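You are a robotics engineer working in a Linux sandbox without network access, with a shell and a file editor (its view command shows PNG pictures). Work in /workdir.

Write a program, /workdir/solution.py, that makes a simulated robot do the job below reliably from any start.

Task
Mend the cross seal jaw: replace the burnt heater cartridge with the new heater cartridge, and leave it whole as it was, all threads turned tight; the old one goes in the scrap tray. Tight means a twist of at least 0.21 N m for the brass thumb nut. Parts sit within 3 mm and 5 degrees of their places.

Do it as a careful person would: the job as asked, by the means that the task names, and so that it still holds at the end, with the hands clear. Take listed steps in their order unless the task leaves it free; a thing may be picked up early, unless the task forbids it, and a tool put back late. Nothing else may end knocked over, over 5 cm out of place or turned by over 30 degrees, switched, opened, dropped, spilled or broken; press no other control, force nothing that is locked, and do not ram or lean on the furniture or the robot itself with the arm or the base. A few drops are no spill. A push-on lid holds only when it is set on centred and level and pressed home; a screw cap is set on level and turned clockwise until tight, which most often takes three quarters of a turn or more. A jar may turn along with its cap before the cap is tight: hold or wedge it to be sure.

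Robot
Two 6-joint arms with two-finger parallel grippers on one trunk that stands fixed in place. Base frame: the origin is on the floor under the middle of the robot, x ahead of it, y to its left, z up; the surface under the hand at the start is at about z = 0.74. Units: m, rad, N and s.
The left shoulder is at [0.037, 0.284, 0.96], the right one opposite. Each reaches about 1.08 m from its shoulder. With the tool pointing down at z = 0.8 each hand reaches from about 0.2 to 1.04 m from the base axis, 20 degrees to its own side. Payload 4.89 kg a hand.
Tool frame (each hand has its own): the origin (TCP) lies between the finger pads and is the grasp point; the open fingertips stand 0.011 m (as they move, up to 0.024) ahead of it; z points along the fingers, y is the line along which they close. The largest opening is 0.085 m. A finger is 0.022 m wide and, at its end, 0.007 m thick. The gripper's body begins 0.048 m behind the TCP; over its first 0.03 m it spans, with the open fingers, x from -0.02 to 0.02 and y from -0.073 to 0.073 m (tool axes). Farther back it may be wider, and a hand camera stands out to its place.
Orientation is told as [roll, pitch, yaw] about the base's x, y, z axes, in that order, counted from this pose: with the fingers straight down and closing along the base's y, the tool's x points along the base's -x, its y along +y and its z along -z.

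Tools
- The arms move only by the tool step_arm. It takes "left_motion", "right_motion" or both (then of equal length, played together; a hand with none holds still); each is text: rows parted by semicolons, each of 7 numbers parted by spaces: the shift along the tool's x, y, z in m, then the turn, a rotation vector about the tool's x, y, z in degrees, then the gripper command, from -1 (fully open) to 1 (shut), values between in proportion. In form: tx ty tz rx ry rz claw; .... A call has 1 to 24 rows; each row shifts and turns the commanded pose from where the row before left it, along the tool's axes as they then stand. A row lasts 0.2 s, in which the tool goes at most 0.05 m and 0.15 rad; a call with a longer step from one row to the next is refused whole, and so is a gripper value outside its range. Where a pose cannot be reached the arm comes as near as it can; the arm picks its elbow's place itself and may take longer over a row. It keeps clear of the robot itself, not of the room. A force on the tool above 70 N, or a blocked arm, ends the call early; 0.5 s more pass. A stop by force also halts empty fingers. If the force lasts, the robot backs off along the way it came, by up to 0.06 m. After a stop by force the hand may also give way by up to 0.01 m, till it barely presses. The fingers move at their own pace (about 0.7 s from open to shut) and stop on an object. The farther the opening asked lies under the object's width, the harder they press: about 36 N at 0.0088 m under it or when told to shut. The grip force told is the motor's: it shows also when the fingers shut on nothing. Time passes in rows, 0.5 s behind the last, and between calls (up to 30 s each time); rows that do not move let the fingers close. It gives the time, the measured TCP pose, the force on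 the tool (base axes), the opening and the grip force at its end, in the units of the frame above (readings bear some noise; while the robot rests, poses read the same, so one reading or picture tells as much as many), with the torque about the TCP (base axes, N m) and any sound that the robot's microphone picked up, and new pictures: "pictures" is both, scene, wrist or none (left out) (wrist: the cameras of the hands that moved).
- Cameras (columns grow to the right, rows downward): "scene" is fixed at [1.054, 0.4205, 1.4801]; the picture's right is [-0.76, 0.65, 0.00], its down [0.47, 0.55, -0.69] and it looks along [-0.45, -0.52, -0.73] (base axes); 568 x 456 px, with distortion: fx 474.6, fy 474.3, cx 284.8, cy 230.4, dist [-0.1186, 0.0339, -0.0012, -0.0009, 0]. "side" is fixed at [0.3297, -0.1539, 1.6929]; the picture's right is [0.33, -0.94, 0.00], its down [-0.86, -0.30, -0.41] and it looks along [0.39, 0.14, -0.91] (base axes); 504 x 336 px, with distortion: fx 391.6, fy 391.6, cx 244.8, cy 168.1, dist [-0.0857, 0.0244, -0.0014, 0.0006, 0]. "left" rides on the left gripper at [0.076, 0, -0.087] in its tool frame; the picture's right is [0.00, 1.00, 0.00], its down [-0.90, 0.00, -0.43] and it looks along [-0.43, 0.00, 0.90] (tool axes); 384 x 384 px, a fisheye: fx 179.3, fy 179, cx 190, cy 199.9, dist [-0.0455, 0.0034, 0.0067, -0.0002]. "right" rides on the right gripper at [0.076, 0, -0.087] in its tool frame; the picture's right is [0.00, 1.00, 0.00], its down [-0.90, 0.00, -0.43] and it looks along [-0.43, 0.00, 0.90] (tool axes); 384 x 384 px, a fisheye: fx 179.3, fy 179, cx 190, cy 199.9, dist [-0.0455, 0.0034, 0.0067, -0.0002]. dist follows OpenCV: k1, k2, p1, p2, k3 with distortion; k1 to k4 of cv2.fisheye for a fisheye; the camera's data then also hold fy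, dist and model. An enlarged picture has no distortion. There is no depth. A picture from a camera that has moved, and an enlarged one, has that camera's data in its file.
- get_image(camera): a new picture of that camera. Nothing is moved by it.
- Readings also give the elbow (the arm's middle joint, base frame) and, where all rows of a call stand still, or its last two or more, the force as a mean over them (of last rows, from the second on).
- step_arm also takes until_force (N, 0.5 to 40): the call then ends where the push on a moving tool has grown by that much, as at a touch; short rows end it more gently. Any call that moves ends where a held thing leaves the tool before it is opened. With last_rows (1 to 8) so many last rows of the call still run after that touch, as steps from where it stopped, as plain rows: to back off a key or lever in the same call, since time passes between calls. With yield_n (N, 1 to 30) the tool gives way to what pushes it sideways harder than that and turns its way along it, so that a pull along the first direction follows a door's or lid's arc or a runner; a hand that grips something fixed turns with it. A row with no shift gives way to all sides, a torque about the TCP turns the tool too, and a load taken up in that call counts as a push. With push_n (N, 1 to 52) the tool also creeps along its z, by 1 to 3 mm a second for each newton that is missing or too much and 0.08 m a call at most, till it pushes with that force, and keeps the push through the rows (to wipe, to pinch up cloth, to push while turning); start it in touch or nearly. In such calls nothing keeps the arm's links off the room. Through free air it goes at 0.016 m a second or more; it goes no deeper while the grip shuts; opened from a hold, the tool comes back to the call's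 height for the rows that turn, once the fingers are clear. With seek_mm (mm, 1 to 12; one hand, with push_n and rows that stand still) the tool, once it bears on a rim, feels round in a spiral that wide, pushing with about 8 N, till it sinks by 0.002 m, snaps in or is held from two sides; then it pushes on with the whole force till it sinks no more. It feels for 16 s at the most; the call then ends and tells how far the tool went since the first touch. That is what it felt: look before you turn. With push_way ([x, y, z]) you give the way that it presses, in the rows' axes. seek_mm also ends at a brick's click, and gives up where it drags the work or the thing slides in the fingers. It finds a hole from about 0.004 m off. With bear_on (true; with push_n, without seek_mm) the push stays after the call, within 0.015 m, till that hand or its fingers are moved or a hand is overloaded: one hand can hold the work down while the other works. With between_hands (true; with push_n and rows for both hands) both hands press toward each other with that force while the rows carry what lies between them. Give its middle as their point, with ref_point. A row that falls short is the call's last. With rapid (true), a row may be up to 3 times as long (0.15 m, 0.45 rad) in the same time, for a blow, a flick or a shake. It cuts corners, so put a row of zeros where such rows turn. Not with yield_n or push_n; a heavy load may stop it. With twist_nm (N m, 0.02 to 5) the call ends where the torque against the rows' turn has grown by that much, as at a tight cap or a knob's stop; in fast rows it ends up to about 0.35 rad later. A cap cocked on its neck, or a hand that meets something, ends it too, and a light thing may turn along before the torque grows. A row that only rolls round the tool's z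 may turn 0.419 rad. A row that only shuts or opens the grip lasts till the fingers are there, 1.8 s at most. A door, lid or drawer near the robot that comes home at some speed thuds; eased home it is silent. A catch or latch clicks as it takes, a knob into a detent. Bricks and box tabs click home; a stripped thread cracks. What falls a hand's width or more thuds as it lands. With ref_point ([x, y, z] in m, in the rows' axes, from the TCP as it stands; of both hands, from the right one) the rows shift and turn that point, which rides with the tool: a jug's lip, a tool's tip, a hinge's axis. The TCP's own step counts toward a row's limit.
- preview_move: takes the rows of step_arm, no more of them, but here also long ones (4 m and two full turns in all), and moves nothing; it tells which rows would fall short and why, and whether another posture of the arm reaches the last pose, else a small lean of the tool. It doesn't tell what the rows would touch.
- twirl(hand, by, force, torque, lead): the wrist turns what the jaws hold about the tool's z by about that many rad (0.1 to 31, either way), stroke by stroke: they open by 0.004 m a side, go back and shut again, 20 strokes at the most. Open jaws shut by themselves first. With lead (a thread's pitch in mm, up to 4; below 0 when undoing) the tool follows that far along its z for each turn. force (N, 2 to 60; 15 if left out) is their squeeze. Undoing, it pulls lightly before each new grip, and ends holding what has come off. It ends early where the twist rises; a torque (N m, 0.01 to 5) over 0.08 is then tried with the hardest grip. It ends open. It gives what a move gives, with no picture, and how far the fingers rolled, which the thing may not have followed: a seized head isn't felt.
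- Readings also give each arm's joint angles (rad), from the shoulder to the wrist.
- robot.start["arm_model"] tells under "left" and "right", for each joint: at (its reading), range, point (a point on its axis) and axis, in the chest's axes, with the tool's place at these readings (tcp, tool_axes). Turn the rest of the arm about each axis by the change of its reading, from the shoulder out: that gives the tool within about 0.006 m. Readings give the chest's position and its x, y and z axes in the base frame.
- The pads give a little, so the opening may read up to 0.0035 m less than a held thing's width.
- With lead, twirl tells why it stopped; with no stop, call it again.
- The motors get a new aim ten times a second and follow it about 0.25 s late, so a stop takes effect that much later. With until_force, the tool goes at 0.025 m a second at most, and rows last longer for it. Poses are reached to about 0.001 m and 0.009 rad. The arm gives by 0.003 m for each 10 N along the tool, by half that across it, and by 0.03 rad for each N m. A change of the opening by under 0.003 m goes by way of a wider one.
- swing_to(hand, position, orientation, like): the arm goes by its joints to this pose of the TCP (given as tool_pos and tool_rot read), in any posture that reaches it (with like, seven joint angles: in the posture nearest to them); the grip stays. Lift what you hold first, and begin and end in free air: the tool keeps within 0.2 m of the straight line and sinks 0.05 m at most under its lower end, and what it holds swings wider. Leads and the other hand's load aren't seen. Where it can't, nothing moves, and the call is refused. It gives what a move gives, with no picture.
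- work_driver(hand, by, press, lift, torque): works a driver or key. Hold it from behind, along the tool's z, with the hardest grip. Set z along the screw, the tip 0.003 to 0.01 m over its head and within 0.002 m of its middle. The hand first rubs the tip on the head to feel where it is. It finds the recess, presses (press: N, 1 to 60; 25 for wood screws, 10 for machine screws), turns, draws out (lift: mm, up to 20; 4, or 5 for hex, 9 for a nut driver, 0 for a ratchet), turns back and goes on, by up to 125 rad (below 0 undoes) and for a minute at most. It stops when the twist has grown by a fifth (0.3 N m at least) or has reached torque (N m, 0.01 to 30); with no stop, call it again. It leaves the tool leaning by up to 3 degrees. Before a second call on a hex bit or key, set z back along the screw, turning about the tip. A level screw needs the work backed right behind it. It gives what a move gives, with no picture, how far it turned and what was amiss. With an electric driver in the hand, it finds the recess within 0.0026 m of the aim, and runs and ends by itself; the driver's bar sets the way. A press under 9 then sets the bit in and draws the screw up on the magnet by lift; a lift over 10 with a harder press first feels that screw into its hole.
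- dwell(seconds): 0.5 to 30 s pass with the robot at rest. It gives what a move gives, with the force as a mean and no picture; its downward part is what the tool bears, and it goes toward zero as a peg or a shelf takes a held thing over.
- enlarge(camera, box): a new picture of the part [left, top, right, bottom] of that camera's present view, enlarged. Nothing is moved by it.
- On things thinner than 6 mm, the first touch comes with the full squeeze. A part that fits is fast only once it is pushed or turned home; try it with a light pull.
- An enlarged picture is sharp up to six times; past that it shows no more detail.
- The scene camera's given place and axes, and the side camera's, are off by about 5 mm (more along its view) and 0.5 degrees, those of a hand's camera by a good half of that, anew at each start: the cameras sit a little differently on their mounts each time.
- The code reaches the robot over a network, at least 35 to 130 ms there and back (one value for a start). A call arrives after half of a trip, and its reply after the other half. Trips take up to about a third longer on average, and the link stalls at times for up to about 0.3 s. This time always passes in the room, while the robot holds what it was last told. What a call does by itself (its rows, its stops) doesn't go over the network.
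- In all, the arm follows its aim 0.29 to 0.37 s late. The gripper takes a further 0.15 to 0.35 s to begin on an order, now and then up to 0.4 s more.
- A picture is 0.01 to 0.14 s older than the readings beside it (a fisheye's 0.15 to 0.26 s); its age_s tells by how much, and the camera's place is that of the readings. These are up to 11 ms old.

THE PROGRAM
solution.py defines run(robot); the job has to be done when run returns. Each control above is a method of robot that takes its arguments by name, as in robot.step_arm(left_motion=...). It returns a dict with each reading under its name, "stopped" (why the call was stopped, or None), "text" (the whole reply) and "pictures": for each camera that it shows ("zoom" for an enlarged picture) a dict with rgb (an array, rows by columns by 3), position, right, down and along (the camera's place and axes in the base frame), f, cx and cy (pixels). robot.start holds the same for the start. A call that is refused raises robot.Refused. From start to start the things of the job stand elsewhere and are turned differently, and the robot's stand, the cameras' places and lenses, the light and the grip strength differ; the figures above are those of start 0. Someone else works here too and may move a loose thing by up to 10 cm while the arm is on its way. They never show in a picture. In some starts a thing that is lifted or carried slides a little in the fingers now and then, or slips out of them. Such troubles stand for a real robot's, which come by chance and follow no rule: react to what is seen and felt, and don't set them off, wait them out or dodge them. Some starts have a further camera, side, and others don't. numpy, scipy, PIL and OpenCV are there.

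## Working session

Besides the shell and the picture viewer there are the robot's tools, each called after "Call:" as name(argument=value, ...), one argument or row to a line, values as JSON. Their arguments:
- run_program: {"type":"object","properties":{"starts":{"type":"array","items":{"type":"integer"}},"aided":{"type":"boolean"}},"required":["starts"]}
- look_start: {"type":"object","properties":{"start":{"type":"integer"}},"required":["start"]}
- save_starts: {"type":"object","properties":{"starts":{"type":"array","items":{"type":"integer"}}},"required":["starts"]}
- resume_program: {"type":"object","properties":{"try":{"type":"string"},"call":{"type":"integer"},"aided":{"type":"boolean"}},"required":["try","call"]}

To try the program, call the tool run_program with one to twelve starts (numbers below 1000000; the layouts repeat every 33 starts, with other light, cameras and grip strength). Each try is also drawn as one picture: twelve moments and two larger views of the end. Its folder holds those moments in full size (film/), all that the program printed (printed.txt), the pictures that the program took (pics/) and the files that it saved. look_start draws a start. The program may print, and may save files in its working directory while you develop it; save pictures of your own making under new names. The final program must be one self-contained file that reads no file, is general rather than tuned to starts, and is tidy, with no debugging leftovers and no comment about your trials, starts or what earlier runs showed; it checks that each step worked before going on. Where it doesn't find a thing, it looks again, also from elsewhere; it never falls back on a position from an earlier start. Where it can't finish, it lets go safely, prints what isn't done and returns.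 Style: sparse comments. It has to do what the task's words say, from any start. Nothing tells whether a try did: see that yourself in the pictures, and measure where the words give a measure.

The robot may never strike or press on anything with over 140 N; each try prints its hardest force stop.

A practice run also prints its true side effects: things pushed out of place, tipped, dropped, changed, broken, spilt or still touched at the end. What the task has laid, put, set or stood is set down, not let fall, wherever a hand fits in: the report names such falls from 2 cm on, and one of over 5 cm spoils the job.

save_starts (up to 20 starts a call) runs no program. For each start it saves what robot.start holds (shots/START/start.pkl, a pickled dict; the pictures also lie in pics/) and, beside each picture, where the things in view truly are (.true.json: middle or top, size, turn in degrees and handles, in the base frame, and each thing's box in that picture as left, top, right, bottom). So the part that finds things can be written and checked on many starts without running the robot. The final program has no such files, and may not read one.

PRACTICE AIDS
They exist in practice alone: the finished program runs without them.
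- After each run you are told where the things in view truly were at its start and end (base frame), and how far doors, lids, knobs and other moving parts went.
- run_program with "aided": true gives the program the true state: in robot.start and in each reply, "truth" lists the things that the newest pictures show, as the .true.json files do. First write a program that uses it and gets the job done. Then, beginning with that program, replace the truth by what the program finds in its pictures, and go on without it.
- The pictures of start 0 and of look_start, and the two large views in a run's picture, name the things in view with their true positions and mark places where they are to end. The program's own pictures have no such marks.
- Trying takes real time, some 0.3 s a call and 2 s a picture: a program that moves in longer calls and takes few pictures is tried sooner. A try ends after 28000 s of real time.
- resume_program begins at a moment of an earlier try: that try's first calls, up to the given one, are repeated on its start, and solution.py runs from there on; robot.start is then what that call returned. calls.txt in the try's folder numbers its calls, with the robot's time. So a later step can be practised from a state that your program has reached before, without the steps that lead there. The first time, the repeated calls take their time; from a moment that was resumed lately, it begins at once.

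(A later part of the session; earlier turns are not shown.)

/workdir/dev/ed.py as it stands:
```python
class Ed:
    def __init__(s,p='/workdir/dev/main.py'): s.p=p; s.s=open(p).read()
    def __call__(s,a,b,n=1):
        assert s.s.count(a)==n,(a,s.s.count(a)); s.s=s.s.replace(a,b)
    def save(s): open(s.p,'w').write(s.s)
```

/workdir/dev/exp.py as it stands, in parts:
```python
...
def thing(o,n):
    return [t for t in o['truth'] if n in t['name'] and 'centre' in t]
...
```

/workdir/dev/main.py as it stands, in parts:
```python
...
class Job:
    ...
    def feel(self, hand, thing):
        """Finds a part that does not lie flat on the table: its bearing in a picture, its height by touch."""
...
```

```bash
cd /workdir; sed -n '800,$p' dev/main.py
```

```text
        if thing.fitted:
            self.look(hand, self.jaw, thing.home)
            thing.pose = self.home(thing)
            if thing.misses_at(thing.pose) > 1:
                thing.fitted = False
                return False
        else:
            self.look(hand, thing)
        if not hand.reaches(thing.pose, leaning=not thing.fitted):
            return False
        if not thing.fitted and hand.reaches(thing.pose):
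            if thing.misses_at(thing.pose) % 2:
                thing.missed.append(thing.pose[:2])
                self.nudge(hand, thing)
                return False
            near_jaw = self.jaw.distance(thing.pose[:3]) < 0.04
            if near_jaw and thing.kind.length == thing.kind.width:
                x, y, _ = np.abs(self.on_jaw(thing.pose))
                thing.pose[3] = self.jaw.pose[3] + np.pi / 2 * (y > max(0.02, x - 0.065))
            if thing.fallen and hand is self.left and not (thing.askew or near_jaw):
                self.stand_up(hand, thing)
                return False
        thing.askew |= thing.fallen
        threaded = thing.fitted and thing.kind is NUT
        if threaded:
            hand.wind(-STROKE / 2)
        else:
            hand.go(yaw=nearest(thing.pose[3], hand.yaw))
        hand.lean_toward(thing.pose)
        self.close_on(hand, thing, thing.kind.width)
        if threaded:
            self.unscrew(hand)
        self.lift(hand, thing)
        return True

    def fetch(self, hand, thing):
        """Ends with the part squarely in this hand, by way of the table and the other hand if need be."""
        for _ in range(10):
            self.bring_near()
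            taker = self.left if thing.fitted else hand
            if not thing.fitted and not hand.reaches(thing.pose):
                taker = min(self.left, self.right, key=lambda h: h.radius(thing.pose))
            self.other(taker).withdraw()
            if self.pick(taker, thing):
                if taker is hand and not thing.askew:
                    return
                self.park(taker, hand)
        raise Retry('the %s could not be taken' % thing.name)

    def route(self, hand, goal):
        """The shortest way round the studs; None if there is none."""
        corners = placed(np.array([[x, y, 0] for x in (-0.15, 0, 0.15) for y in (-0.075, 0.075)]), self.jaw.pose)
        table = GRID[self.margin() > 0.06]
        corners = [point[:2] for point in corners if hand.reaches(point) and among(table, point)]
        ways = [np.array([hand.aim[:2], *via, goal[:2]]) for n in range(4) for via in permutations(corners, n)]
        clear = [w for w in ways if norm(np.linspace(w[:-1], w[1:], 30)[..., None, :] - self.studs(), axis=-1).min() > 0.061]
        return min(clear, key=lambda w: norm(np.diff(w, axis=0), axis=1).sum() + 0.01 * len(w), default=None)

    def carry(self, hand, goal, yaw, **options):
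        """Brings the held part over a place."""
        way = self.route(hand, goal) if hand.held.goes_low() else None
        if way is None:
            return hand.travel([*goal[:2], HOVER], yaw, **options)
        self.hoist(hand)
        for point in way[1:]:
            if not hand.go([*point, hand.aim[2]], yaw, step=0.025, **options):
                raise Retry('the way of the %s was blocked' % hand.held.name)

    def set_down(self, hand, pose, slack=0.008):
        thing, z = hand.held, pose[2] + hand.held.kind.grip
        self.carry(hand, pose, pose[3])
        hand.go([*pose[:2], z + (0.055 if thing.askew else 0.035)])
        hand.touch(z - 0.008, 3)
        hand.bear(0.001)
        if hand.pos[2] > z + slack:
            self.taken.append(pose[:2])
            return False
        thing.pose = np.r_[(hand.pos + hand.rot @ hand.offset)[:2], pose[2:]]
        hand.let_go()
        return True

    def park(self, hand, *others):
        for slack in (0.008, 0.008, 0.03, np.inf):
            if self.set_down(hand, self.free_place(hand.held, (hand, *others)), slack + 0.012 * hand.held.askew):
                return

    # Righting a fallen part

    def open_place(self, hand, thing):
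        """The place with most room for the hand to lean across the arm."""
        room = ndimage.minimum_filter1d(self.room(thing), int(0.28 / CELL), axis=1)
        room -= 3 * hand.beyond(GRID, 0.135)
        point = GRID[np.unravel_index(room.argmax(), room.shape)]
        return np.r_[point, min(hand.across(point), 1.7)]

    def is_inverted(self, hand, nut):
        """The fingertips shut on the narrow hub of a nut that lies upside down, and centre it."""
        hand.travel([*nut.pose[:2], HOVER], nearest(nut.pose[3] + np.pi / 2))
        hand.fingers(0.05)
        hand.touch(TABLE + TIP + 0.013)
        hand.fingers(0)
        narrow, nut.pose = hand.width < 0.024, np.r_[hand.pos[:2], TABLE, hand.yaw]
        hand.let_go()
        return narrow

    def swing_over(self, hand):
        """The bar hangs from its end and pivots in the fingers: it is swung past plumb and laid on its other face."""
        bar, foot = hand.held, np.r_[hand.aim[:2], TABLE + 0.012]
        hand.go(foot + [0, 0, 0.19], step=0.01)
        hand.lean = FORTH
        hand.go()
        for angle in np.linspace(0, 1.4, 6):
            hand.go(foot + rz(hand.yaw) @ [0.17 * np.sin(angle), 0, 0.148 * np.cos(angle)], step=0.01, until_force=15)
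        hand.touch(TABLE + 0.016, 8)
        bar.pose[:2] = hand.pos[:2] - 0.078 * rz(hand.yaw)[:2, 0]
        hand.let_go()

    def stand_up(self, hand, thing):
        """Turns the part on if it is not upright: the hand grips it, leans over and sets it down."""
        place, shape = self.open_place(hand, thing), thing.kind
        excess = self.height(hand, thing.pose) - TABLE - shape.height
        if excess > 0.003:
            pose, shape = self.inspect(hand, thing, thing.pose, shapes=[thing.on_edge]), thing.on_edge
            thing.pose = (thing.pose if pose is None else pose) + [0, 0, shape.grip - thing.kind.grip, 0]
        elif shape is BAR and excess < -0.003 or shape is NUT and self.is_inverted(hand, thing):
            self.grasp(hand, thing, shape.width)
            self.set_down(hand, place, np.inf)
            thing.pose[:3] = placed(np.array([-0.062 * (shape is BAR), 0, 0]), thing.pose)
            hand.lean = BACK
        else:
            thing.fallen = False
            return
        self.grasp(hand, thing, shape.width)
        if shape is BAR:
            return self.swing_over(hand)
        self.carry(hand, place, place[3])
        hand.lean = ASIDE if shape is BAR_ON_EDGE else FORTH
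        self.set_down(hand, place - [0, 0, 0.004, 0], np.inf)

    # Fitting

    def sink(self, hand, z, slack):
        """Lowers the held part to z, giving way to what guides it; False if it stands over slack higher."""
        for _ in range(8):
            before = hand.pos[2]
            hand.touch(z - 0.006, 5)
            if hand.pos[2] < z - 0.004:
                raise Retry('the jaw is not under the %s' % hand.held.name)
            hand.bear()
            if hand.pos[2] < z + 0.0016 or before - hand.pos[2] < 0.0006 and norm(hand.force[:2]) < 2.5:
                break
            hand.go(hand.aim + np.r_[hand.force[:2], 0] * 0.00015)
        return hand.pos[2] < z + slack

    def insert(self, hand, entry, seat, slack):
        """Feels the held part into its place on the jaw; entry and seat are heights of its underside."""
        thing = hand.held
        aim = self.home(thing)[:3] - hand.rot @ hand.offset
        entry, seat = (TABLE + z + hand.offset[2] for z in (entry, seat))
        hand.go([*aim[:2], min(hand.aim[2], entry + 0.02)], step=0.02)
        for x, y in PROBES:
            point = aim + hand.rot @ [x / 1000, y / 1000, 0]
            hand.settle([*point[:2], entry + 0.008], step=0.008)
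            if self.sink(hand, max(seat, TABLE + BLOCK_TOP + TIP), slack):
                return
            hand.go([*hand.aim[:2], entry + 0.009], step=0.006)
        raise Retry('the %s did not go into its place' % thing.name)

    def mount(self, hand):
        thing = hand.held
        self.look(hand, self.jaw, thing.home)
        if not hand.reaches(self.home(thing)):
            raise Retry('the jaw is out of reach')
        hand.go(yaw=nearest(self.jaw.pose[3], hand.yaw))
        if thing.kind is NUT:
            hand.wind(STROKE / 2)
            self.insert(hand, STUD_TOP, thing.home[2] + THREAD, 0.0035)
            hand.roll(-STROKE, -PITCH * STROKE / (2 * np.pi))
            if not self.is_fast(hand):
                raise Retry('the thumb nut did not take the thread')
            hand.held, thing.fitted = None, True
            self.screw_down(hand)
        else:
            self.insert(hand, BLOCK_TOP if thing is self.new else STUD_TOP, thing.home[2], 0.0075)
            hand.bear(0)
            thing.fitted = True
        hand.let_go()

    def screw_down(self, hand):
        for _ in range(8):
            self.regrip(hand, STROKE / 2)
            if not hand.roll(-STROKE, -PITCH * STROKE / (2 * np.pi), twist_nm=0.15):
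                break
        for _ in range(4):
            hand.fingers(NUT.width + 0.01)
            hand.wind(0.5)
            hand.read(self.robot.twirl(hand=hand.side, by=2.0, force=40, torque=TWIST, lead=PITCH * 1000))
            hand.yaw += hand.sign * (hand.wrist - 0.5)
            hand.take_measured()
            if 'torque asked' in hand.stopped:
                return
        raise Retry('a thumb nut does not get tight')

    def sits(self, part):
        """Feels whether the top of a fitted part is as high as it should be."""
        top = self.home(part)[2] + part.kind.height
        spots = {self.new: (-0.036, 0.036), self.bar: (0,)}.get(part, [part.home[0]])
        poses = [np.r_[placed(np.array([x, 0, 0]), self.jaw.pose), self.jaw.pose[3]] for x in spots]
        return all(abs(self.height(self.left, pose, top) - top) < 0.002 for pose in poses)

    # The jaw itself

    def drag(self, move):
        jaw = self.jaw
        ends = np.array([jaw.pose[:2], jaw.pose[:2] + move])
        hand = self.left if self.left.radius(ends).max() < 0.905 else min(self.left, self.right, key=lambda h: h.radius(ends).max())
        self.other(hand).withdraw()
        self.look(hand, jaw)
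        if not hand.reaches(jaw.pose):
            raise Failed('the jaw is out of reach')
        hand.go(yaw=nearest(jaw.pose[3], hand.yaw))
        self.close_on(hand, jaw, 0.04)
        start = hand.pos
        hand.go(hand.aim + np.r_[move, 0], step=0.006, rest=2)
        jaw.pose[:2] += (hand.pos - start)[:2]
        self.dragged += (hand.pos - start)[:2]
        hand.go(hand.pos, rest=2)
        hand.let_go()

    def bring_near(self):
        """Slides the jaw toward the left arm if a stud is at the end of its reach."""
        hand, jaw = self.left, self.jaw
        if hand.radius(self.studs()).max() < 0.9:
            return
        room, near = self.room(jaw), GRID[..., :2] - jaw.pose[:2]
        moves = [m for m in near[norm(near, axis=-1) < 0.14][::3] if hand.radius(self.studs() + m).max() < 0.885]
        if not moves:
            raise Failed('the jaw is out of reach')

        def cost(move):
            swept = np.min([jaw.distance(GRID - np.r_[move * k, 0]) for k in (0.5, 1)], 0) == 0
            return norm(move) + 4 * max(0.03 - room[swept].min(), 0)

        self.drag(min(moves, key=cost))

    def put_back(self):
        if norm(self.dragged) > 0.005:
            self.drag(-self.dragged)

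    # The steps

    def take_off(self, thing):
        self.fetch(self.left, thing)
        self.park(self.left)

    def put_on(self, thing):
        if thing.fitted:
            self.take_off(thing)
        if thing is self.bar and self.doubt:
            self.look(self.left, self.jaw)
            if not (self.new.fitted and self.sits(self.new)):
                self.put_on(self.new)
        self.fetch(self.left, thing)
        self.mount(self.left)
        if thing.kind is not BUSH and not self.sits(thing):
            raise Retry('the %s does not sit right' % thing.name)

    def in_tray(self):
        ends = placed(box(BURNT.length, 0, 0, 0), self.burnt.pose)
        return not self.burnt.fitted and self.tray.distance(ends).max() == 0

    def scrap(self):
        hand = self.left if self.left.radius(self.tray.pose) < 0.86 else min(self.left, self.right, key=lambda h: h.radius(self.tray.pose))
        if self.burnt.missed and self.in_tray():
            return
        if self.burnt.fitted:
            self.fetch(self.left, self.burnt)
            self.park(self.left, hand)
        self.fetch(hand, self.burnt)
        self.look(hand, self.tray)
        if not self.set_down(hand, np.r_[self.tray.pose[:2], TABLE + 0.004, nearest(self.tray.pose[3], hand.yaw)]):
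            raise Retry('the burnt cartridge did not reach the floor of the tray')
        self.look(hand, self.tray)
        if not self.in_tray():
            raise Retry('the burnt cartridge is not in the tray')

    def free_hands(self):
        for hand in (self.left, self.right):
            if hand.held:
                self.hoist(hand)
                self.park(hand)
            elif hand.aim[2] < HOVER - 0.005:
                hand.let_go()

    def stand_back(self):
        self.right.withdraw()
        self.left.withdraw()

    def attempt(self, step, *args):
        for tries in range(10):
            self.doubt = tries > 0
            try:
                self.free_hands()
                return step(*args)
            except Retry as trouble:
                print('%s; trying again' % trouble)
                if isinstance(trouble, Lost):
                    part = trouble.thing
                    part.fitted = norm(part.pose[:2] - self.home(part)[:2]) < 0.01
                    part.missed = [self.home(part)[:2]] if part.fitted else []
                    part.fallen = not part.slim
        raise Failed('it went wrong again and again')

    def steps(self):
        yield 'find the scrap tray', self.find_tray
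        yield 'find the jaw and the new cartridge', self.survey
        for thing in (*self.nuts, *self.bushes, self.bar):
            yield 'take off the ' + thing.name, self.take_off, thing
        yield 'put the burnt cartridge in the scrap tray', self.scrap
        for thing in (self.new, self.bar, *self.bushes, *self.nuts):
            yield 'fit the ' + thing.name, self.put_on, thing
        yield 'put the jaw back where it stood', self.put_back
        yield 'take the hands away', self.stand_back


def run(robot):
    job = Job(robot)
    steps = list(job.steps())
    try:
        while steps:
            job.attempt(*steps[0][1:])
            steps.pop(0)
        print('Done: the new cartridge is in, both nuts are tight, the burnt one is in the scrap tray.')
    except (Failed, robot.Refused) as trouble:
        print('Stopped: %s. Not done: %s.' % (trouble, '; '.join(step[0] for step in steps)))
        with suppress(Failed, robot.Refused):
            job.attempt(job.stand_back)
```

```bash
cd /workdir; cat dev/lg.sh; ls runs/039_start1009; cat runs/039_start1009/printed.txt | tail -20; sh dev/lg.sh 039_start1009 540 900 | cut -c1-200 | head -120; cat dev/x_lay.py
```

```text
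# lg.sh run from to [grep -v pattern]
awk -v a=$2 -v b=$3 '$1+0>=a && $1+0<=b' runs/$1/log.txt | grep -v "${4:-zzzz}" | sed 's/array//g; s/stopped in//; s/; the commanded.*//; s/  */ /g' | cut -c1-150
calls.txt
film
film.png
log.pkl
log.txt
pics
printed.txt
solution.py
the thumb nut was laid; trying again
the thumb nut was laid; trying again
the ceramic bush was laid; trying again
CRASH <run_path>.Failed: the ceramic bush was not found
 541.3 down True (0.605 0.370)
 541.3 == lay ceramic bush 
 546.1 see v47 jaw (0.795 0.112 -45) q 0.98 moved 1.0 err [-0.4 0.4] 0.1 tilt 0 
 558.8 lifted ceramic bush w 0.022 off [ 0.5 -0. 26.6] in hand [ 0.6 -0.2 18.6] tilt 0
 569.2 LAID ceramic bush (-0.05875012568118405, np.float64(0.03630846054408375)) (([-55.4, 34.8, 22. ]), 0)
 569.2 PRINT the ceramic bush was laid; trying again
 571.0 see v49 ceramic bush (0.774 0.171 44) q 0.37 moved 3.3 err [8.9 1.3] 0.0 tilt 0 REJECTED
 578.7 see v51 ceramic bush (0.787 0.177 0) q 1.00 moved 2.9 err [-6.1 0.6] 0.0 tilt 0 REJECTED
 582.3 see v52 ceramic bush (0.699 0.162 0) q 0.38 moved 5.5 err [ 82.4 -13.8] 0.0 tilt 0 REJECTED
 592.2 see v55 ceramic bush (0.742 0.203 0) q 0.40 moved 2.8 err [38.6 27.2] 0.0 tilt 0 REJECTED
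 596.5 see v56 ceramic bush (0.818 0.081 -45) q 0.46 moved 5.8 err [23.6 18.4] 0.0 tilt 0 REJECTED
 604.9 see v58 ceramic bush (0.760 0.173 -39) q 0.48 moved 10.2 err [20.7 -2.6] 0.0 tilt 0 REJECTED
 609.6 see v59 ceramic bush (1.067 0.056 -77) q 0.64 moved 39.5 err [-224.8 -8.3] 0.0 tilt 0 
 614.5 see v60 ceramic bush (1.067 0.056 -77) q 0.00 moved 0.0 err [-57.2 217.6] 0.0 tilt 0 REJECTED
 623.2 see v62 ceramic bush (0.787 0.176 0) q 1.00 moved 8.0 err [-6.4 0.3] 0.0 tilt 0 REJECTED
 631.5 see v64 ceramic bush (1.036 0.203 -74) q 0.46 moved 9.4 err [-194.6 139.4] 0.0 tilt 0 REJECTED
 635.2 see v65 ceramic bush (1.045 0.161 -77) q 0.23 moved 10.7 err [-203.1 97.8] 0.0 tilt 0 REJECTED
 643.0 see v67 ceramic bush (0.742 0.202 0) q 0.40 moved 3.3 err [38.7 26.1] 0.0 tilt 0 REJECTED
 647.2 see v68 ceramic bush (0.699 0.162 0) q 0.38 moved 4.2 err [ 82.1 -14.1] 0.0 tilt 0 REJECTED
 655.9 see v70 ceramic bush (1.064 0.071 -77) q 0.52 moved 27.0 err [-221.6 7.2] 0.0 tilt 0 REJECTED
 660.5 see v71 ceramic bush (0.745 0.189 0) q 0.41 moved 11.6 err [36. 12.7] 0.0 tilt 0 REJECTED
 668.8 see v73 ceramic bush (1.079 0.212 12) q 0.33 moved 3.9 err [-237.1 148.1] 0.0 tilt 0 REJECTED
 674.0 see v74 ceramic bush (0.800 0.085 0) q 0.35 moved 5.5 err [41.7 21.8] 0.0 tilt 0 REJECTED
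 682.8 see v76 ceramic bush (0.839 0.091 42) q 0.49 moved 5.9 err [ 2.8 28.4] 0.0 tilt 0 REJECTED
 687.1 see v77 ceramic bush (0.764 0.155 0) q 0.42 moved 1.4 err [ 17.3 -21.3] 0.0 tilt 0 REJECTED
 706.6 tap 0.7413 None F [ 0. 0.1 -0.4]
 724.9 tap 0.7423 None F [-0.3 0.3 -0.3]
 737.5 tap 0.7540 None F [-0.2 0. -0.1]
 737.5 felt ceramic bush [1079.2 -3.6 740. 0. ] {'name': 'ceramic bush', 'centre': [0.842, 0.063, 0.798], 'size': [0.022, 0.022, 0.016], 'yaw': -46.0,
 747.2 see v81 ceramic bush (1.079 -0.004 0) q 0.00 moved 0.0 err [-237.2 -66.4] 0.0 tilt 0 REJECTED
 754.7 see v83 ceramic bush (0.784 0.191 -75) q 0.17 moved 4.4 err [-3.1 14.9] 0.0 tilt 0 REJECTED
 758.7 see v84 ceramic bush (0.746 0.190 0) q 0.46 moved 5.5 err [35.2 13.7] 0.0 tilt 0 REJECTED
 767.9 see v86 ceramic bush (0.840 0.099 0) q 0.53 moved 2.4 err [ 2.1 36.2] 0.0 tilt 0 REJECTED
 775.5 see v88 ceramic bush (0.723 0.021 0) q 0.13 moved 12.8 err [119.2 -42.5] 0.0 tilt 0 REJECTED
 788.4 see v91 ceramic bush (1.067 0.021 0) q 0.00 moved 0.0 err [-224.5 -41.7] 0.0 tilt 0 REJECTED
 793.6 see v92 ceramic bush (0.699 0.161 0) q 0.38 moved 5.5 err [ 81.7 -14.7] 0.0 tilt 0 REJECTED
 822.2 tap 0.7569 None F [-0.5 -0.3 -0.7]
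 836.0 tap 0.7422 None F [-0.9 0.4 0.1]
 859.0 tap 0.7439 None F [-0.8 0.3 0.4]
 861.0 felt ceramic bush None {'name': 'ceramic bush', 'centre': [0.842, 0.063, 0.798], 'size': [0.022, 0.022, 0.016], 'yaw': -46.0, 'tilt': 0, 'foot_
 861.0 Traceback (most recent call last):

def _run(robot):
    job = Job(robot); h = job.left
    job.attempt(job.find_tray); job.attempt(job.survey)
    rng = np.random.default_rng(int(job.jaw.pose[0] * 1e6))
    def lay(thing, local, yaw):
        if thing.fallen or thing.name + str(local) in SEEN: return job.take_off(thing)
        SEEN[thing.name + str(local)] = []
        job.fetch(h, thing)
        p = placed(np.array([*local, 0]), job.jaw.pose); h.travel([*p[:2], HOVER], nearest(job.jaw.pose[3] + yaw))
        h.touch(TABLE + 0.026, 3); h.rise(0.006); at = h.pos.copy(); h.let_go(); h.picture()
        t = true_of(thing.name, at); say('LAID', thing.name, local, t and (job.on_jaw(np.array(t['centre'])) * 1000, t['tilt']))
        thing.pose = np.r_[at[:2] + rng.normal(size=2) * 0.02, TABLE, nearest(h.yaw)]
        raise Lost(thing, 'was laid')
    s = rng.choice([-1, 1])
    job.attempt(lay, job.nuts[0], (rng.uniform(-0.03, 0.03), rng.uniform(-0.008, 0.008)), 0)
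    job.attempt(lay, job.nuts[1], (rng.uniform(-0.06, 0.06), s * rng.uniform(0.038, 0.052)), np.pi / 2)
    job.attempt(lay, job.bushes[0], (rng.uniform(-0.06, 0.06), -s * rng.uniform(0.034, 0.04)), np.pi / 2)
    job.attempt(lay, job.bushes[1], (rng.uniform(-0.03, 0.03), rng.uniform(-0.008, 0.008)), 0)
    job.stand_back()
```

```bash
cd /workdir/dev; cp main.py main_v4.py; cat > /tmp/e.py <<'EOF'
from ed import Ed
rep=Ed()
rep("""        thing.askew = False
        for _ in range(4):
            last = thing.pose
""","""        thing.askew, known = False, thing.pose
        for _ in range(4):
            last = thing.pose
""")
rep("""        pose = self.feel(hand, thing) if thing in self.parts and thing.pose is not None else None
""","""        thing.pose = known
        pose = self.feel(hand, thing) if thing in self.parts and known is not None else None
""")
rep.save()
EOF
PYTHONPATH=.:$PYTHONPATH python3 /tmp/e.py; diff main_v4.py main.py; cd ..; cp dev/main.py solution.py; python3 -c "import solution"; python3 -m pyflakes solution.py 2>&1 | head
```

```text
635c635
<         thing.askew = False
---
>         thing.askew, known = False, thing.pose
647c647,648
<         pose = self.feel(hand, thing) if thing in self.parts and thing.pose is not None else None
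---
>         thing.pose = known
>         pose = self.feel(hand, thing) if thing in self.parts and known is not None else None
python3.13: No module named pyflakes
```

Call:
run_program(
  starts=[2000,2001,2002,2003,2004,2005,2006,2007,2008,2009,2010,2011],
)

```text
start 2000: the program ran to its end; ended at 818 s after 472 calls; force stops 0; side effects: none; picture: runs/040_start2000/film.png
truly, at the start (base frame, m): spare jaw block middle [0.741, 0.053, 0.78], turned -140.0 degrees; new heater cartridge middle [0.646, 0.212, 0.746], turned -1.0 degrees; ribbed crimp bar middle [0.741, 0.053, 0.784], turned -140.0 degrees; ceramic bush middle [0.792, 0.097, 0.798], turned -140.0 degrees; ceramic bush middle [0.689, 0.009, 0.798], turned -140.0 degrees; brass thumb nut middle [0.792, 0.097, 0.814], turned -140.0 degrees; brass thumb nut middle [0.689, 0.009, 0.814], turned -140.0 degrees; scrap tray top [0.718, -0.17, 0.744], turned 11.0 degrees; scrap tray middle [0.718, -0.17, 0.756], turned 11.0 degrees; jaw leaflet middle [1.043, 0.034, 0.873], turned -108.0 degrees
truly, at the end (base frame, m): spare jaw block middle [0.74, 0.053, 0.78], turned -140.0 degrees; new heater cartridge middle [0.74, 0.052, 0.779], turned 40.0 degrees; ribbed crimp bar middle [0.74, 0.053, 0.784], turned -140.0 degrees; ceramic bush middle [0.792, 0.096, 0.798], turned -140.0 degrees; ceramic bush middle [0.688, 0.009, 0.798], turned -140.0 degrees; brass thumb nut middle [0.792, 0.097, 0.814], turned 47.0 degrees; brass thumb nut middle [0.688, 0.009, 0.814], turned 47.0 degrees; burnt heater cartridge middle [0.718, -0.173, 0.75], turned -170.0 degrees; scrap tray top [0.718, -0.17, 0.744], turned 11.0 degrees; scrap tray middle [0.718, -0.17, 0.756],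 turned 11.0 degrees
Done: the new cartridge is in, both nuts are tight, the burnt one is in the scrap tray.

start 2001: the program ran to its end; ended at 846 s after 498 calls; force stops 0; side effects: none; picture: runs/040_start2001/film.png
truly, at the start (base frame, m): spare jaw block middle [0.664, 0.045, 0.78], turned -51.0 degrees; new heater cartridge middle [0.911, 0.105, 0.746], turned 137.0 degrees; ribbed crimp bar middle [0.664, 0.045, 0.784], turned -51.0 degrees; ceramic bush middle [0.621, 0.098, 0.798], turned -51.0 degrees; ceramic bush middle [0.707, -0.007, 0.798], turned -51.0 degrees; brass thumb nut middle [0.621, 0.098, 0.814], turned -51.0 degrees; brass thumb nut middle [0.707, -0.007, 0.814], turned -51.0 degrees; scrap tray top [0.845, -0.2, 0.744], turned -90.0 degrees
truly, at the end (base frame, m): spare jaw block middle [0.664, 0.045, 0.78], turned -51.0 degrees; new heater cartridge middle [0.664, 0.044, 0.779], turned 129.0 degrees; ribbed crimp bar middle [0.664, 0.045, 0.784], turned -51.0 degrees; ceramic bush middle [0.62, 0.098, 0.798], turned -64.0 degrees; ceramic bush middle [0.706, -0.007, 0.798], turned -51.0 degrees; brass thumb nut middle [0.621, 0.098, 0.814], turned 137.0 degrees; brass thumb nut middle [0.707, -0.007, 0.814], turned 137.0 degrees; burnt heater cartridge middle [0.846, -0.201, 0.75], turned 90.0 degrees; scrap tray top [0.845, -0.2, 0.744], turned -90.0 degrees
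the fingers missed the new cartridge; trying again
Done: the new cartridge is in, both nuts are tight, the burnt one is in the scrap tray.

start 2002: the program ran to its end; ended at 922 s after 512 calls; force stops 0; side effects: none; picture: runs/040_start2002/film.png
truly, at the start (base frame, m): spare jaw block middle [0.824, 0.068, 0.78], turned -65.0 degrees; new heater cartridge middle [0.848, 0.308, 0.746], turned 61.0 degrees; ribbed crimp bar middle [0.824, 0.068, 0.784], turned -65.0 degrees; ceramic bush middle [0.795, 0.13, 0.798], turned -65.0 degrees; ceramic bush middle [0.853, 0.007, 0.798], turned -65.0 degrees; brass thumb nut middle [0.795, 0.13, 0.814], turned -65.0 degrees; brass thumb nut middle [0.853, 0.007, 0.814], turned -65.0 degrees; scrap tray top [0.845, -0.2, 0.744], turned -90.0 degrees; scrap tray middle [0.845, -0.2, 0.756], turned -90.0 degrees
truly, at the end (base frame, m): spare jaw block middle [0.824, 0.068, 0.78], turned -65.0 degrees; new heater cartridge middle [0.823, 0.069, 0.779], turned -65.0 degrees; ribbed crimp bar middle [0.823, 0.068, 0.784], turned -65.0 degrees; ceramic bush middle [0.794, 0.13, 0.798], turned -65.0 degrees; ceramic bush middle [0.852, 0.007, 0.798], turned -65.0 degrees; brass thumb nut middle [0.795, 0.13, 0.814], turned 124.0 degrees; brass thumb nut middle [0.852, 0.007, 0.814], turned 123.0 degrees; burnt heater cartridge middle [0.849, -0.203, 0.75], turned 90.0 degrees; scrap tray top [0.848, -0.2, 0.744], turned -90.0 degrees
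Done: the new cartridge is in, both nuts are tight, the burnt one is in the scrap tray.

start 2003: the program ran to its end; ended at 870 s after 537 calls; force stops 0; side effects: none; picture: runs/040_start2003/film.png
truly, at the start (base frame, m): spare jaw block middle [0.728, 0.046, 0.78], turned -112.0 degrees; new heater cartridge middle [0.69, 0.255, 0.746], turned -131.0 degrees; ribbed crimp bar middle [0.728, 0.046, 0.784], turned -112.0 degrees; ceramic bush middle [0.754, 0.109, 0.798], turned -112.0 degrees; ceramic bush middle [0.703, -0.017, 0.798], turned -112.0 degrees; brass thumb nut middle [0.754, 0.109, 0.814], turned -112.0 degrees; brass thumb nut middle [0.703, -0.017, 0.814], turned -112.0 degrees; scrap tray top [0.745, -0.2, 0.744], turned -90.0 degrees; scrap tray middle [0.745, -0.2, 0.756], turned -90.0 degrees
truly, at the end (base frame, m): spare jaw block middle [0.728, 0.046, 0.78], turned -112.0 degrees; new heater cartridge middle [0.727, 0.045, 0.778], turned -112.0 degrees; ribbed crimp bar middle [0.728, 0.045, 0.784], turned -112.0 degrees; ceramic bush middle [0.753, 0.108, 0.798], turned -112.0 degrees; ceramic bush middle [0.703, -0.018, 0.798], turned -112.0 degrees; brass thumb nut middle [0.753, 0.109, 0.814], turned 74.0 degrees; brass thumb nut middle [0.703, -0.017, 0.814], turned 69.0 degrees; burnt heater cartridge middle [0.744, -0.202, 0.75], turned -90.0 degrees; scrap tray top [0.745, -0.2, 0.744], turned -90.0 degrees; scrap tray middle [0.745, -0.2, 0.756], turned -90.0 degrees
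the new cartridge does not sit right; trying again
Done: the new cartridge is in, both nuts are tight, the burnt one is in the scrap tray.

start 2004: the program ran to its end; ended at 946 s after 539 calls; force stops 0; side effects: none; picture: runs/040_start2004/film.png
truly, at the start (base frame, m): spare jaw block middle [0.86, 0.137, 0.78], turned -12.0 degrees; new heater cartridge middle [0.644, 0.33, 0.746], turned 110.0 degrees; ribbed crimp bar middle [0.86, 0.137, 0.784], turned -12.0 degrees; ceramic bush middle [0.793, 0.151, 0.798], turned -12.0 degrees; ceramic bush middle [0.926, 0.123, 0.798], turned -12.0 degrees; brass thumb nut middle [0.793, 0.151, 0.814], turned -12.0 degrees; brass thumb nut middle [0.926, 0.123, 0.814], turned -12.0 degrees; scrap tray top [0.845, -0.2, 0.744], turned -90.0 degrees
truly, at the end (base frame, m): spare jaw block middle [0.851, 0.141, 0.78], turned -12.0 degrees; new heater cartridge middle [0.849, 0.142, 0.778], turned 168.0 degrees; ribbed crimp bar middle [0.85, 0.142, 0.784], turned -12.0 degrees; ceramic bush middle [0.785, 0.155, 0.798], turned -12.0 degrees; ceramic bush middle [0.917, 0.127, 0.798], turned 3.0 degrees; brass thumb nut middle [0.784, 0.155, 0.814], turned 176.0 degrees; brass thumb nut middle [0.917, 0.127, 0.814], turned -152.0 degrees; burnt heater cartridge middle [0.824, -0.202, 0.751], turned 90.0 degrees; scrap tray top [0.84, -0.2, 0.744], turned -90.0 degrees
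the thumb nut slipped out of the fingers; trying again
Done: the new cartridge is in, both nuts are tight, the burnt one is in the scrap tray.

start 2005: the program ran to its end; ended at 859 s after 481 calls; force stops 0; side effects: none; picture: runs/040_start2005/film.png
truly, at the start (base frame, m): spare jaw block middle [0.644, 0.0, 0.78], turned -37.0 degrees; new heater cartridge middle [0.669, 0.268, 0.746], turned -98.0 degrees; ribbed crimp bar middle [0.644, 0.0, 0.784], turned -37.0 degrees; ceramic bush middle [0.59, 0.041, 0.798], turned -37.0 degrees; ceramic bush middle [0.699, -0.041, 0.798], turned -37.0 degrees; brass thumb nut middle [0.59, 0.041, 0.814], turned -37.0 degrees; brass thumb nut middle [0.699, -0.041, 0.814], turned -37.0 degrees; scrap tray top [0.745, -0.25, 0.744], turned -90.0 degrees; scrap tray middle [0.745, -0.25, 0.756], turned -90.0 degrees
truly, at the end (base frame, m): spare jaw block middle [0.644, 0.0, 0.78], turned -37.0 degrees; new heater cartridge middle [0.643, 0.001, 0.779], turned 143.0 degrees; ribbed crimp bar middle [0.644, 0.0, 0.784], turned -38.0 degrees; ceramic bush middle [0.59, 0.04, 0.798], turned -37.0 degrees; ceramic bush middle [0.698, -0.041, 0.798], turned -36.0 degrees; brass thumb nut middle [0.59, 0.041, 0.814], turned 151.0 degrees; brass thumb nut middle [0.699, -0.041, 0.814], turned 149.0 degrees; burnt heater cartridge middle [0.745, -0.252, 0.75], turned 90.0 degrees; scrap tray top [0.745, -0.25, 0.744], turned -90.0 degrees; scrap tray middle [0.745, -0.25, 0.756], turned -90.0 degrees
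Done: the new cartridge is in, both nuts are tight, the burnt one is in the scrap tray.

start 2006: the program ran to its end; ended at 933 s after 513 calls; force stops 0; side effects: none; picture: runs/040_start2006/film.png
truly, at the start (base frame, m): spare jaw block middle [0.887, 0.198, 0.78], turned -160.0 degrees; new heater cartridge middle [0.85, 0.357, 0.746], turned -159.0 degrees; ribbed crimp bar middle [0.887, 0.198, 0.784], turned -160.0 degrees; ceramic bush middle [0.951, 0.222, 0.798], turned -160.0 degrees; ceramic bush middle [0.823, 0.175, 0.798], turned -160.0 degrees; brass thumb nut middle [0.951, 0.222, 0.814], turned -160.0 degrees; brass thumb nut middle [0.823, 0.175, 0.814], turned -160.0 degrees; scrap tray top [0.895, -0.2, 0.744], turned -90.0 degrees
truly, at the end (base frame, m): spare jaw block middle [0.88, 0.201, 0.78], turned -160.0 degrees; new heater cartridge middle [0.88, 0.2, 0.779], turned -160.0 degrees; ribbed crimp bar middle [0.88, 0.2, 0.784], turned -160.0 degrees; ceramic bush middle [0.944, 0.224, 0.798], turned -160.0 degrees; ceramic bush middle [0.817, 0.178, 0.798], turned -160.0 degrees; brass thumb nut middle [0.944, 0.224, 0.814], turned 93.0 degrees; brass thumb nut middle [0.816, 0.178, 0.814], turned 35.0 degrees; burnt heater cartridge middle [0.894, -0.2, 0.75], turned -90.0 degrees; scrap tray top [0.895, -0.2, 0.744], turned -90.0 degrees
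the fingers missed the thumb nut; trying again
Done: the new cartridge is in, both nuts are tight, the burnt one is in the scrap tray.

start 2007: the program ran to its end; ended at 1016 s after 612 calls; force stops 0; side effects: none; picture: runs/040_start2007/film.png
truly, at the start (base frame, m): spare jaw block middle [0.812, 0.096, 0.78], turned -104.0 degrees; new heater cartridge middle [0.682, 0.24, 0.746], turned 60.0 degrees; ribbed crimp bar middle [0.812, 0.096, 0.784], turned -104.0 degrees; ceramic bush middle [0.829, 0.162, 0.798], turned -104.0 degrees; ceramic bush middle [0.796, 0.03, 0.798], turned -104.0 degrees; brass thumb nut middle [0.829, 0.162, 0.814], turned -104.0 degrees; brass thumb nut middle [0.796, 0.03, 0.814], turned -104.0 degrees; scrap tray top [0.845, -0.2, 0.744], turned -90.0 degrees; scrap tray middle [0.845, -0.2, 0.756], turned -90.0 degrees
truly, at the end (base frame, m): spare jaw block middle [0.812, 0.096, 0.78], turned -104.0 degrees; new heater cartridge middle [0.812, 0.095, 0.779], turned 76.0 degrees; ribbed crimp bar middle [0.813, 0.096, 0.784], turned -104.0 degrees; ceramic bush middle [0.83, 0.162, 0.798], turned -9.0 degrees; ceramic bush middle [0.795, 0.031, 0.798], turned -80.0 degrees; brass thumb nut middle [0.829, 0.162, 0.814], turned 79.0 degrees; brass thumb nut middle [0.796, 0.03, 0.814], turned 77.0 degrees; burnt heater cartridge middle [0.849, -0.204, 0.75], turned -90.0 degrees; scrap tray top [0.845, -0.2, 0.744], turned -90.0 degrees
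the new cartridge does not sit right; trying again
the new cartridge slipped out of the fingers; trying again
the fingers met something on the way to the new cartridge; trying again
the fingers met something on the way to the new cartridge; trying again
Done: the new cartridge is in, both nuts are tight, the burnt one is in the scrap tray.

start 2008: the program ran to its end; ended at 874 s after 473 calls; force stops 0; side effects: none; picture: runs/040_start2008/film.png
truly, at the start (base frame, m): spare jaw block middle [0.834, 0.125, 0.78], turned -37.0 degrees; new heater cartridge middle [0.725, 0.275, 0.746], turned -167.0 degrees; ribbed crimp bar middle [0.834, 0.125, 0.784], turned -37.0 degrees; ceramic bush middle [0.78, 0.166, 0.798], turned -37.0 degrees; ceramic bush middle [0.888, 0.084, 0.798], turned -37.0 degrees; brass thumb nut middle [0.78, 0.166, 0.814], turned -37.0 degrees; brass thumb nut middle [0.888, 0.084, 0.814], turned -37.0 degrees; scrap tray top [0.845, -0.2, 0.744], turned -90.0 degrees
truly, at the end (base frame, m): spare jaw block middle [0.834, 0.125, 0.78], turned -37.0 degrees; new heater cartridge middle [0.833, 0.125, 0.779], turned 142.0 degrees; ribbed crimp bar middle [0.834, 0.125, 0.784], turned -37.0 degrees; ceramic bush middle [0.78, 0.166, 0.798], turned -37.0 degrees; ceramic bush middle [0.888, 0.083, 0.798], turned -37.0 degrees; brass thumb nut middle [0.78, 0.166, 0.814], turned 143.0 degrees; brass thumb nut middle [0.888, 0.084, 0.814], turned 147.0 degrees; burnt heater cartridge middle [0.848, -0.202, 0.75], turned 90.0 degrees; scrap tray top [0.845, -0.2, 0.744], turned -90.0 degrees
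Done: the new cartridge is in, both nuts are tight, the burnt one is in the scrap tray.

start 2009: the program ran to its end; ended at 862 s after 477 calls; force stops 0; side effects: none; picture: runs/040_start2009/film.png
truly, at the start (base frame, m): spare jaw block middle [0.857, 0.133, 0.78], turned -136.0 degrees; new heater cartridge middle [0.889, 0.33, 0.746], turned 158.0 degrees; ribbed crimp bar middle [0.857, 0.133, 0.784], turned -136.0 degrees; ceramic bush middle [0.906, 0.18, 0.798], turned -136.0 degrees; ceramic bush middle [0.808, 0.085, 0.798], turned -136.0 degrees; brass thumb nut middle [0.906, 0.18, 0.814], turned -136.0 degrees; brass thumb nut middle [0.808, 0.085, 0.814], turned -136.0 degrees; scrap tray top [0.845, -0.2, 0.744], turned -90.0 degrees; scrap tray middle [0.845, -0.2, 0.756], turned -90.0 degrees
truly, at the end (base frame, m): spare jaw block middle [0.857, 0.133, 0.78], turned -136.0 degrees; new heater cartridge middle [0.857, 0.132, 0.778], turned -136.0 degrees; ribbed crimp bar middle [0.857, 0.133, 0.784], turned -136.0 degrees; ceramic bush middle [0.905, 0.179, 0.798], turned -136.0 degrees; ceramic bush middle [0.808, 0.085, 0.798], turned -136.0 degrees; brass thumb nut middle [0.906, 0.18, 0.814], turned 49.0 degrees; brass thumb nut middle [0.808, 0.086, 0.814], turned 51.0 degrees; burnt heater cartridge middle [0.848, -0.205, 0.75], turned -90.0 degrees; scrap tray top [0.845, -0.2, 0.744], turned -90.0 degrees
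Done: the new cartridge is in, both nuts are tight, the burnt one is in the scrap tray.

start 2010: the program ran to its end; ended at 905 s after 509 calls; force stops 0; side effects: none; picture: runs/040_start2010/film.png
truly, at the start (base frame, m): spare jaw block middle [0.706, 0.063, 0.78], turned -26.0 degrees; new heater cartridge middle [0.789, 0.279, 0.746], turned -133.0 degrees; ribbed crimp bar middle [0.706, 0.063, 0.784], turned -26.0 degrees; ceramic bush middle [0.645, 0.093, 0.798], turned -26.0 degrees; ceramic bush middle [0.768, 0.034, 0.798], turned -26.0 degrees; brass thumb nut middle [0.645, 0.093, 0.814], turned -26.0 degrees; brass thumb nut middle [0.768, 0.034, 0.814], turned -26.0 degrees; scrap tray top [0.845, -0.2, 0.744], turned -90.0 degrees
truly, at the end (base frame, m): spare jaw block middle [0.706, 0.063, 0.78], turned -26.0 degrees; new heater cartridge middle [0.707, 0.064, 0.778], turned 154.0 degrees; ribbed crimp bar middle [0.706, 0.064, 0.784], turned -26.0 degrees; ceramic bush middle [0.644, 0.092, 0.798], turned -26.0 degrees; ceramic bush middle [0.767, 0.034, 0.798], turned -14.0 degrees; brass thumb nut middle [0.645, 0.093, 0.814], turned 162.0 degrees; brass thumb nut middle [0.768, 0.034, 0.814], turned 155.0 degrees; burnt heater cartridge middle [0.848, -0.202, 0.75], turned 90.0 degrees; scrap tray top [0.845, -0.2, 0.744], turned -90.0 degrees
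the fingers missed the burnt cartridge; trying again
Done: the new cartridge is in, both nuts are tight, the burnt one is in the scrap tray.

start 2011: the program ran to its end; ended at 893 s after 522 calls; force stops 0; side effects: none; picture: runs/040_start2011/film.png
truly, at the start (base frame, m): spare jaw block middle [0.853, 0.09, 0.78], turned -120.0 degrees; new heater cartridge middle [0.811, 0.27, 0.746], turned -170.0 degrees; ribbed crimp bar middle [0.853, 0.09, 0.784], turned -120.0 degrees; ceramic bush middle [0.887, 0.149, 0.798], turned -120.0 degrees; ceramic bush middle [0.819, 0.031, 0.798], turned -120.0 degrees; brass thumb nut middle [0.887, 0.149, 0.814], turned -120.0 degrees; brass thumb nut middle [0.819, 0.031, 0.814], turned -120.0 degrees; scrap tray top [0.845, -0.2, 0.744], turned -90.0 degrees; scrap tray middle [0.845, -0.2, 0.756], turned -90.0 degrees
truly, at the end (base frame, m): spare jaw block middle [0.853, 0.09, 0.78], turned -120.0 degrees; new heater cartridge middle [0.853, 0.09, 0.779], turned -120.0 degrees; ribbed crimp bar middle [0.854, 0.09, 0.784], turned -120.0 degrees; ceramic bush middle [0.888, 0.149, 0.798], turned -120.0 degrees; ceramic bush middle [0.819, 0.031, 0.798], turned -120.0 degrees; brass thumb nut middle [0.887, 0.149, 0.814], turned 67.0 degrees; brass thumb nut middle [0.819, 0.031, 0.814], turned 68.0 degrees; burnt heater cartridge middle [0.846, -0.201, 0.751], turned -90.0 degrees; scrap tray top [0.84, -0.2, 0.744], turned -90.0 degrees
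the new cartridge does not sit right; trying again
Done: the new cartridge is in, both nuts are tight, the burnt one is in the scrap tray.
```

View /workdir/runs/040_start2004/film.png

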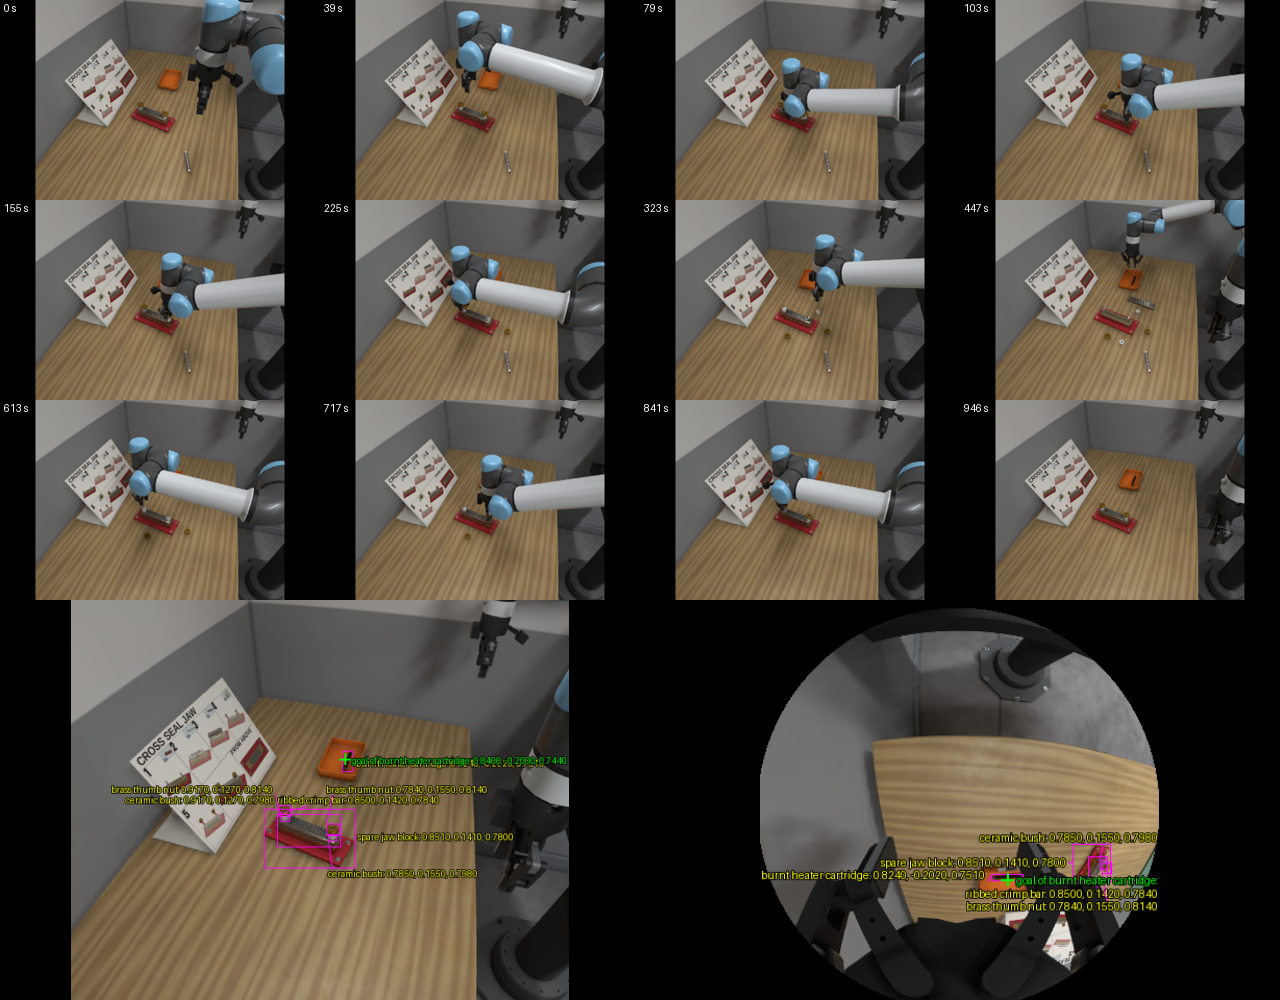

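```bash
cd /workdir; ls runs/040_start2004 runs/040_start2004/film; ls runs/040_start2004/pics | wc -l; head -5 runs/040_start2004/calls.txt | cut -c1-250; grep -n "right_motion" runs/040_start2004/calls.txt | cut -c1-200 | tail -40
```

```text
runs/040_start2004:
calls.txt
film
film.png
pics
printed.txt
solution.py

runs/040_start2004/film:
00_0s.png
01_39s.png
02_79s.png
03_103s.png
04_155s.png
05_225s.png
06_323s.png
07_447s.png
08_613s.png
09_717s.png
10_841s.png
11_946s.png
92
1 1.8 s step_arm
2 4.3 s step_arm
3 4.4 s get_image
4 7.2 s step_arm
5 9.9 s step_arm
```

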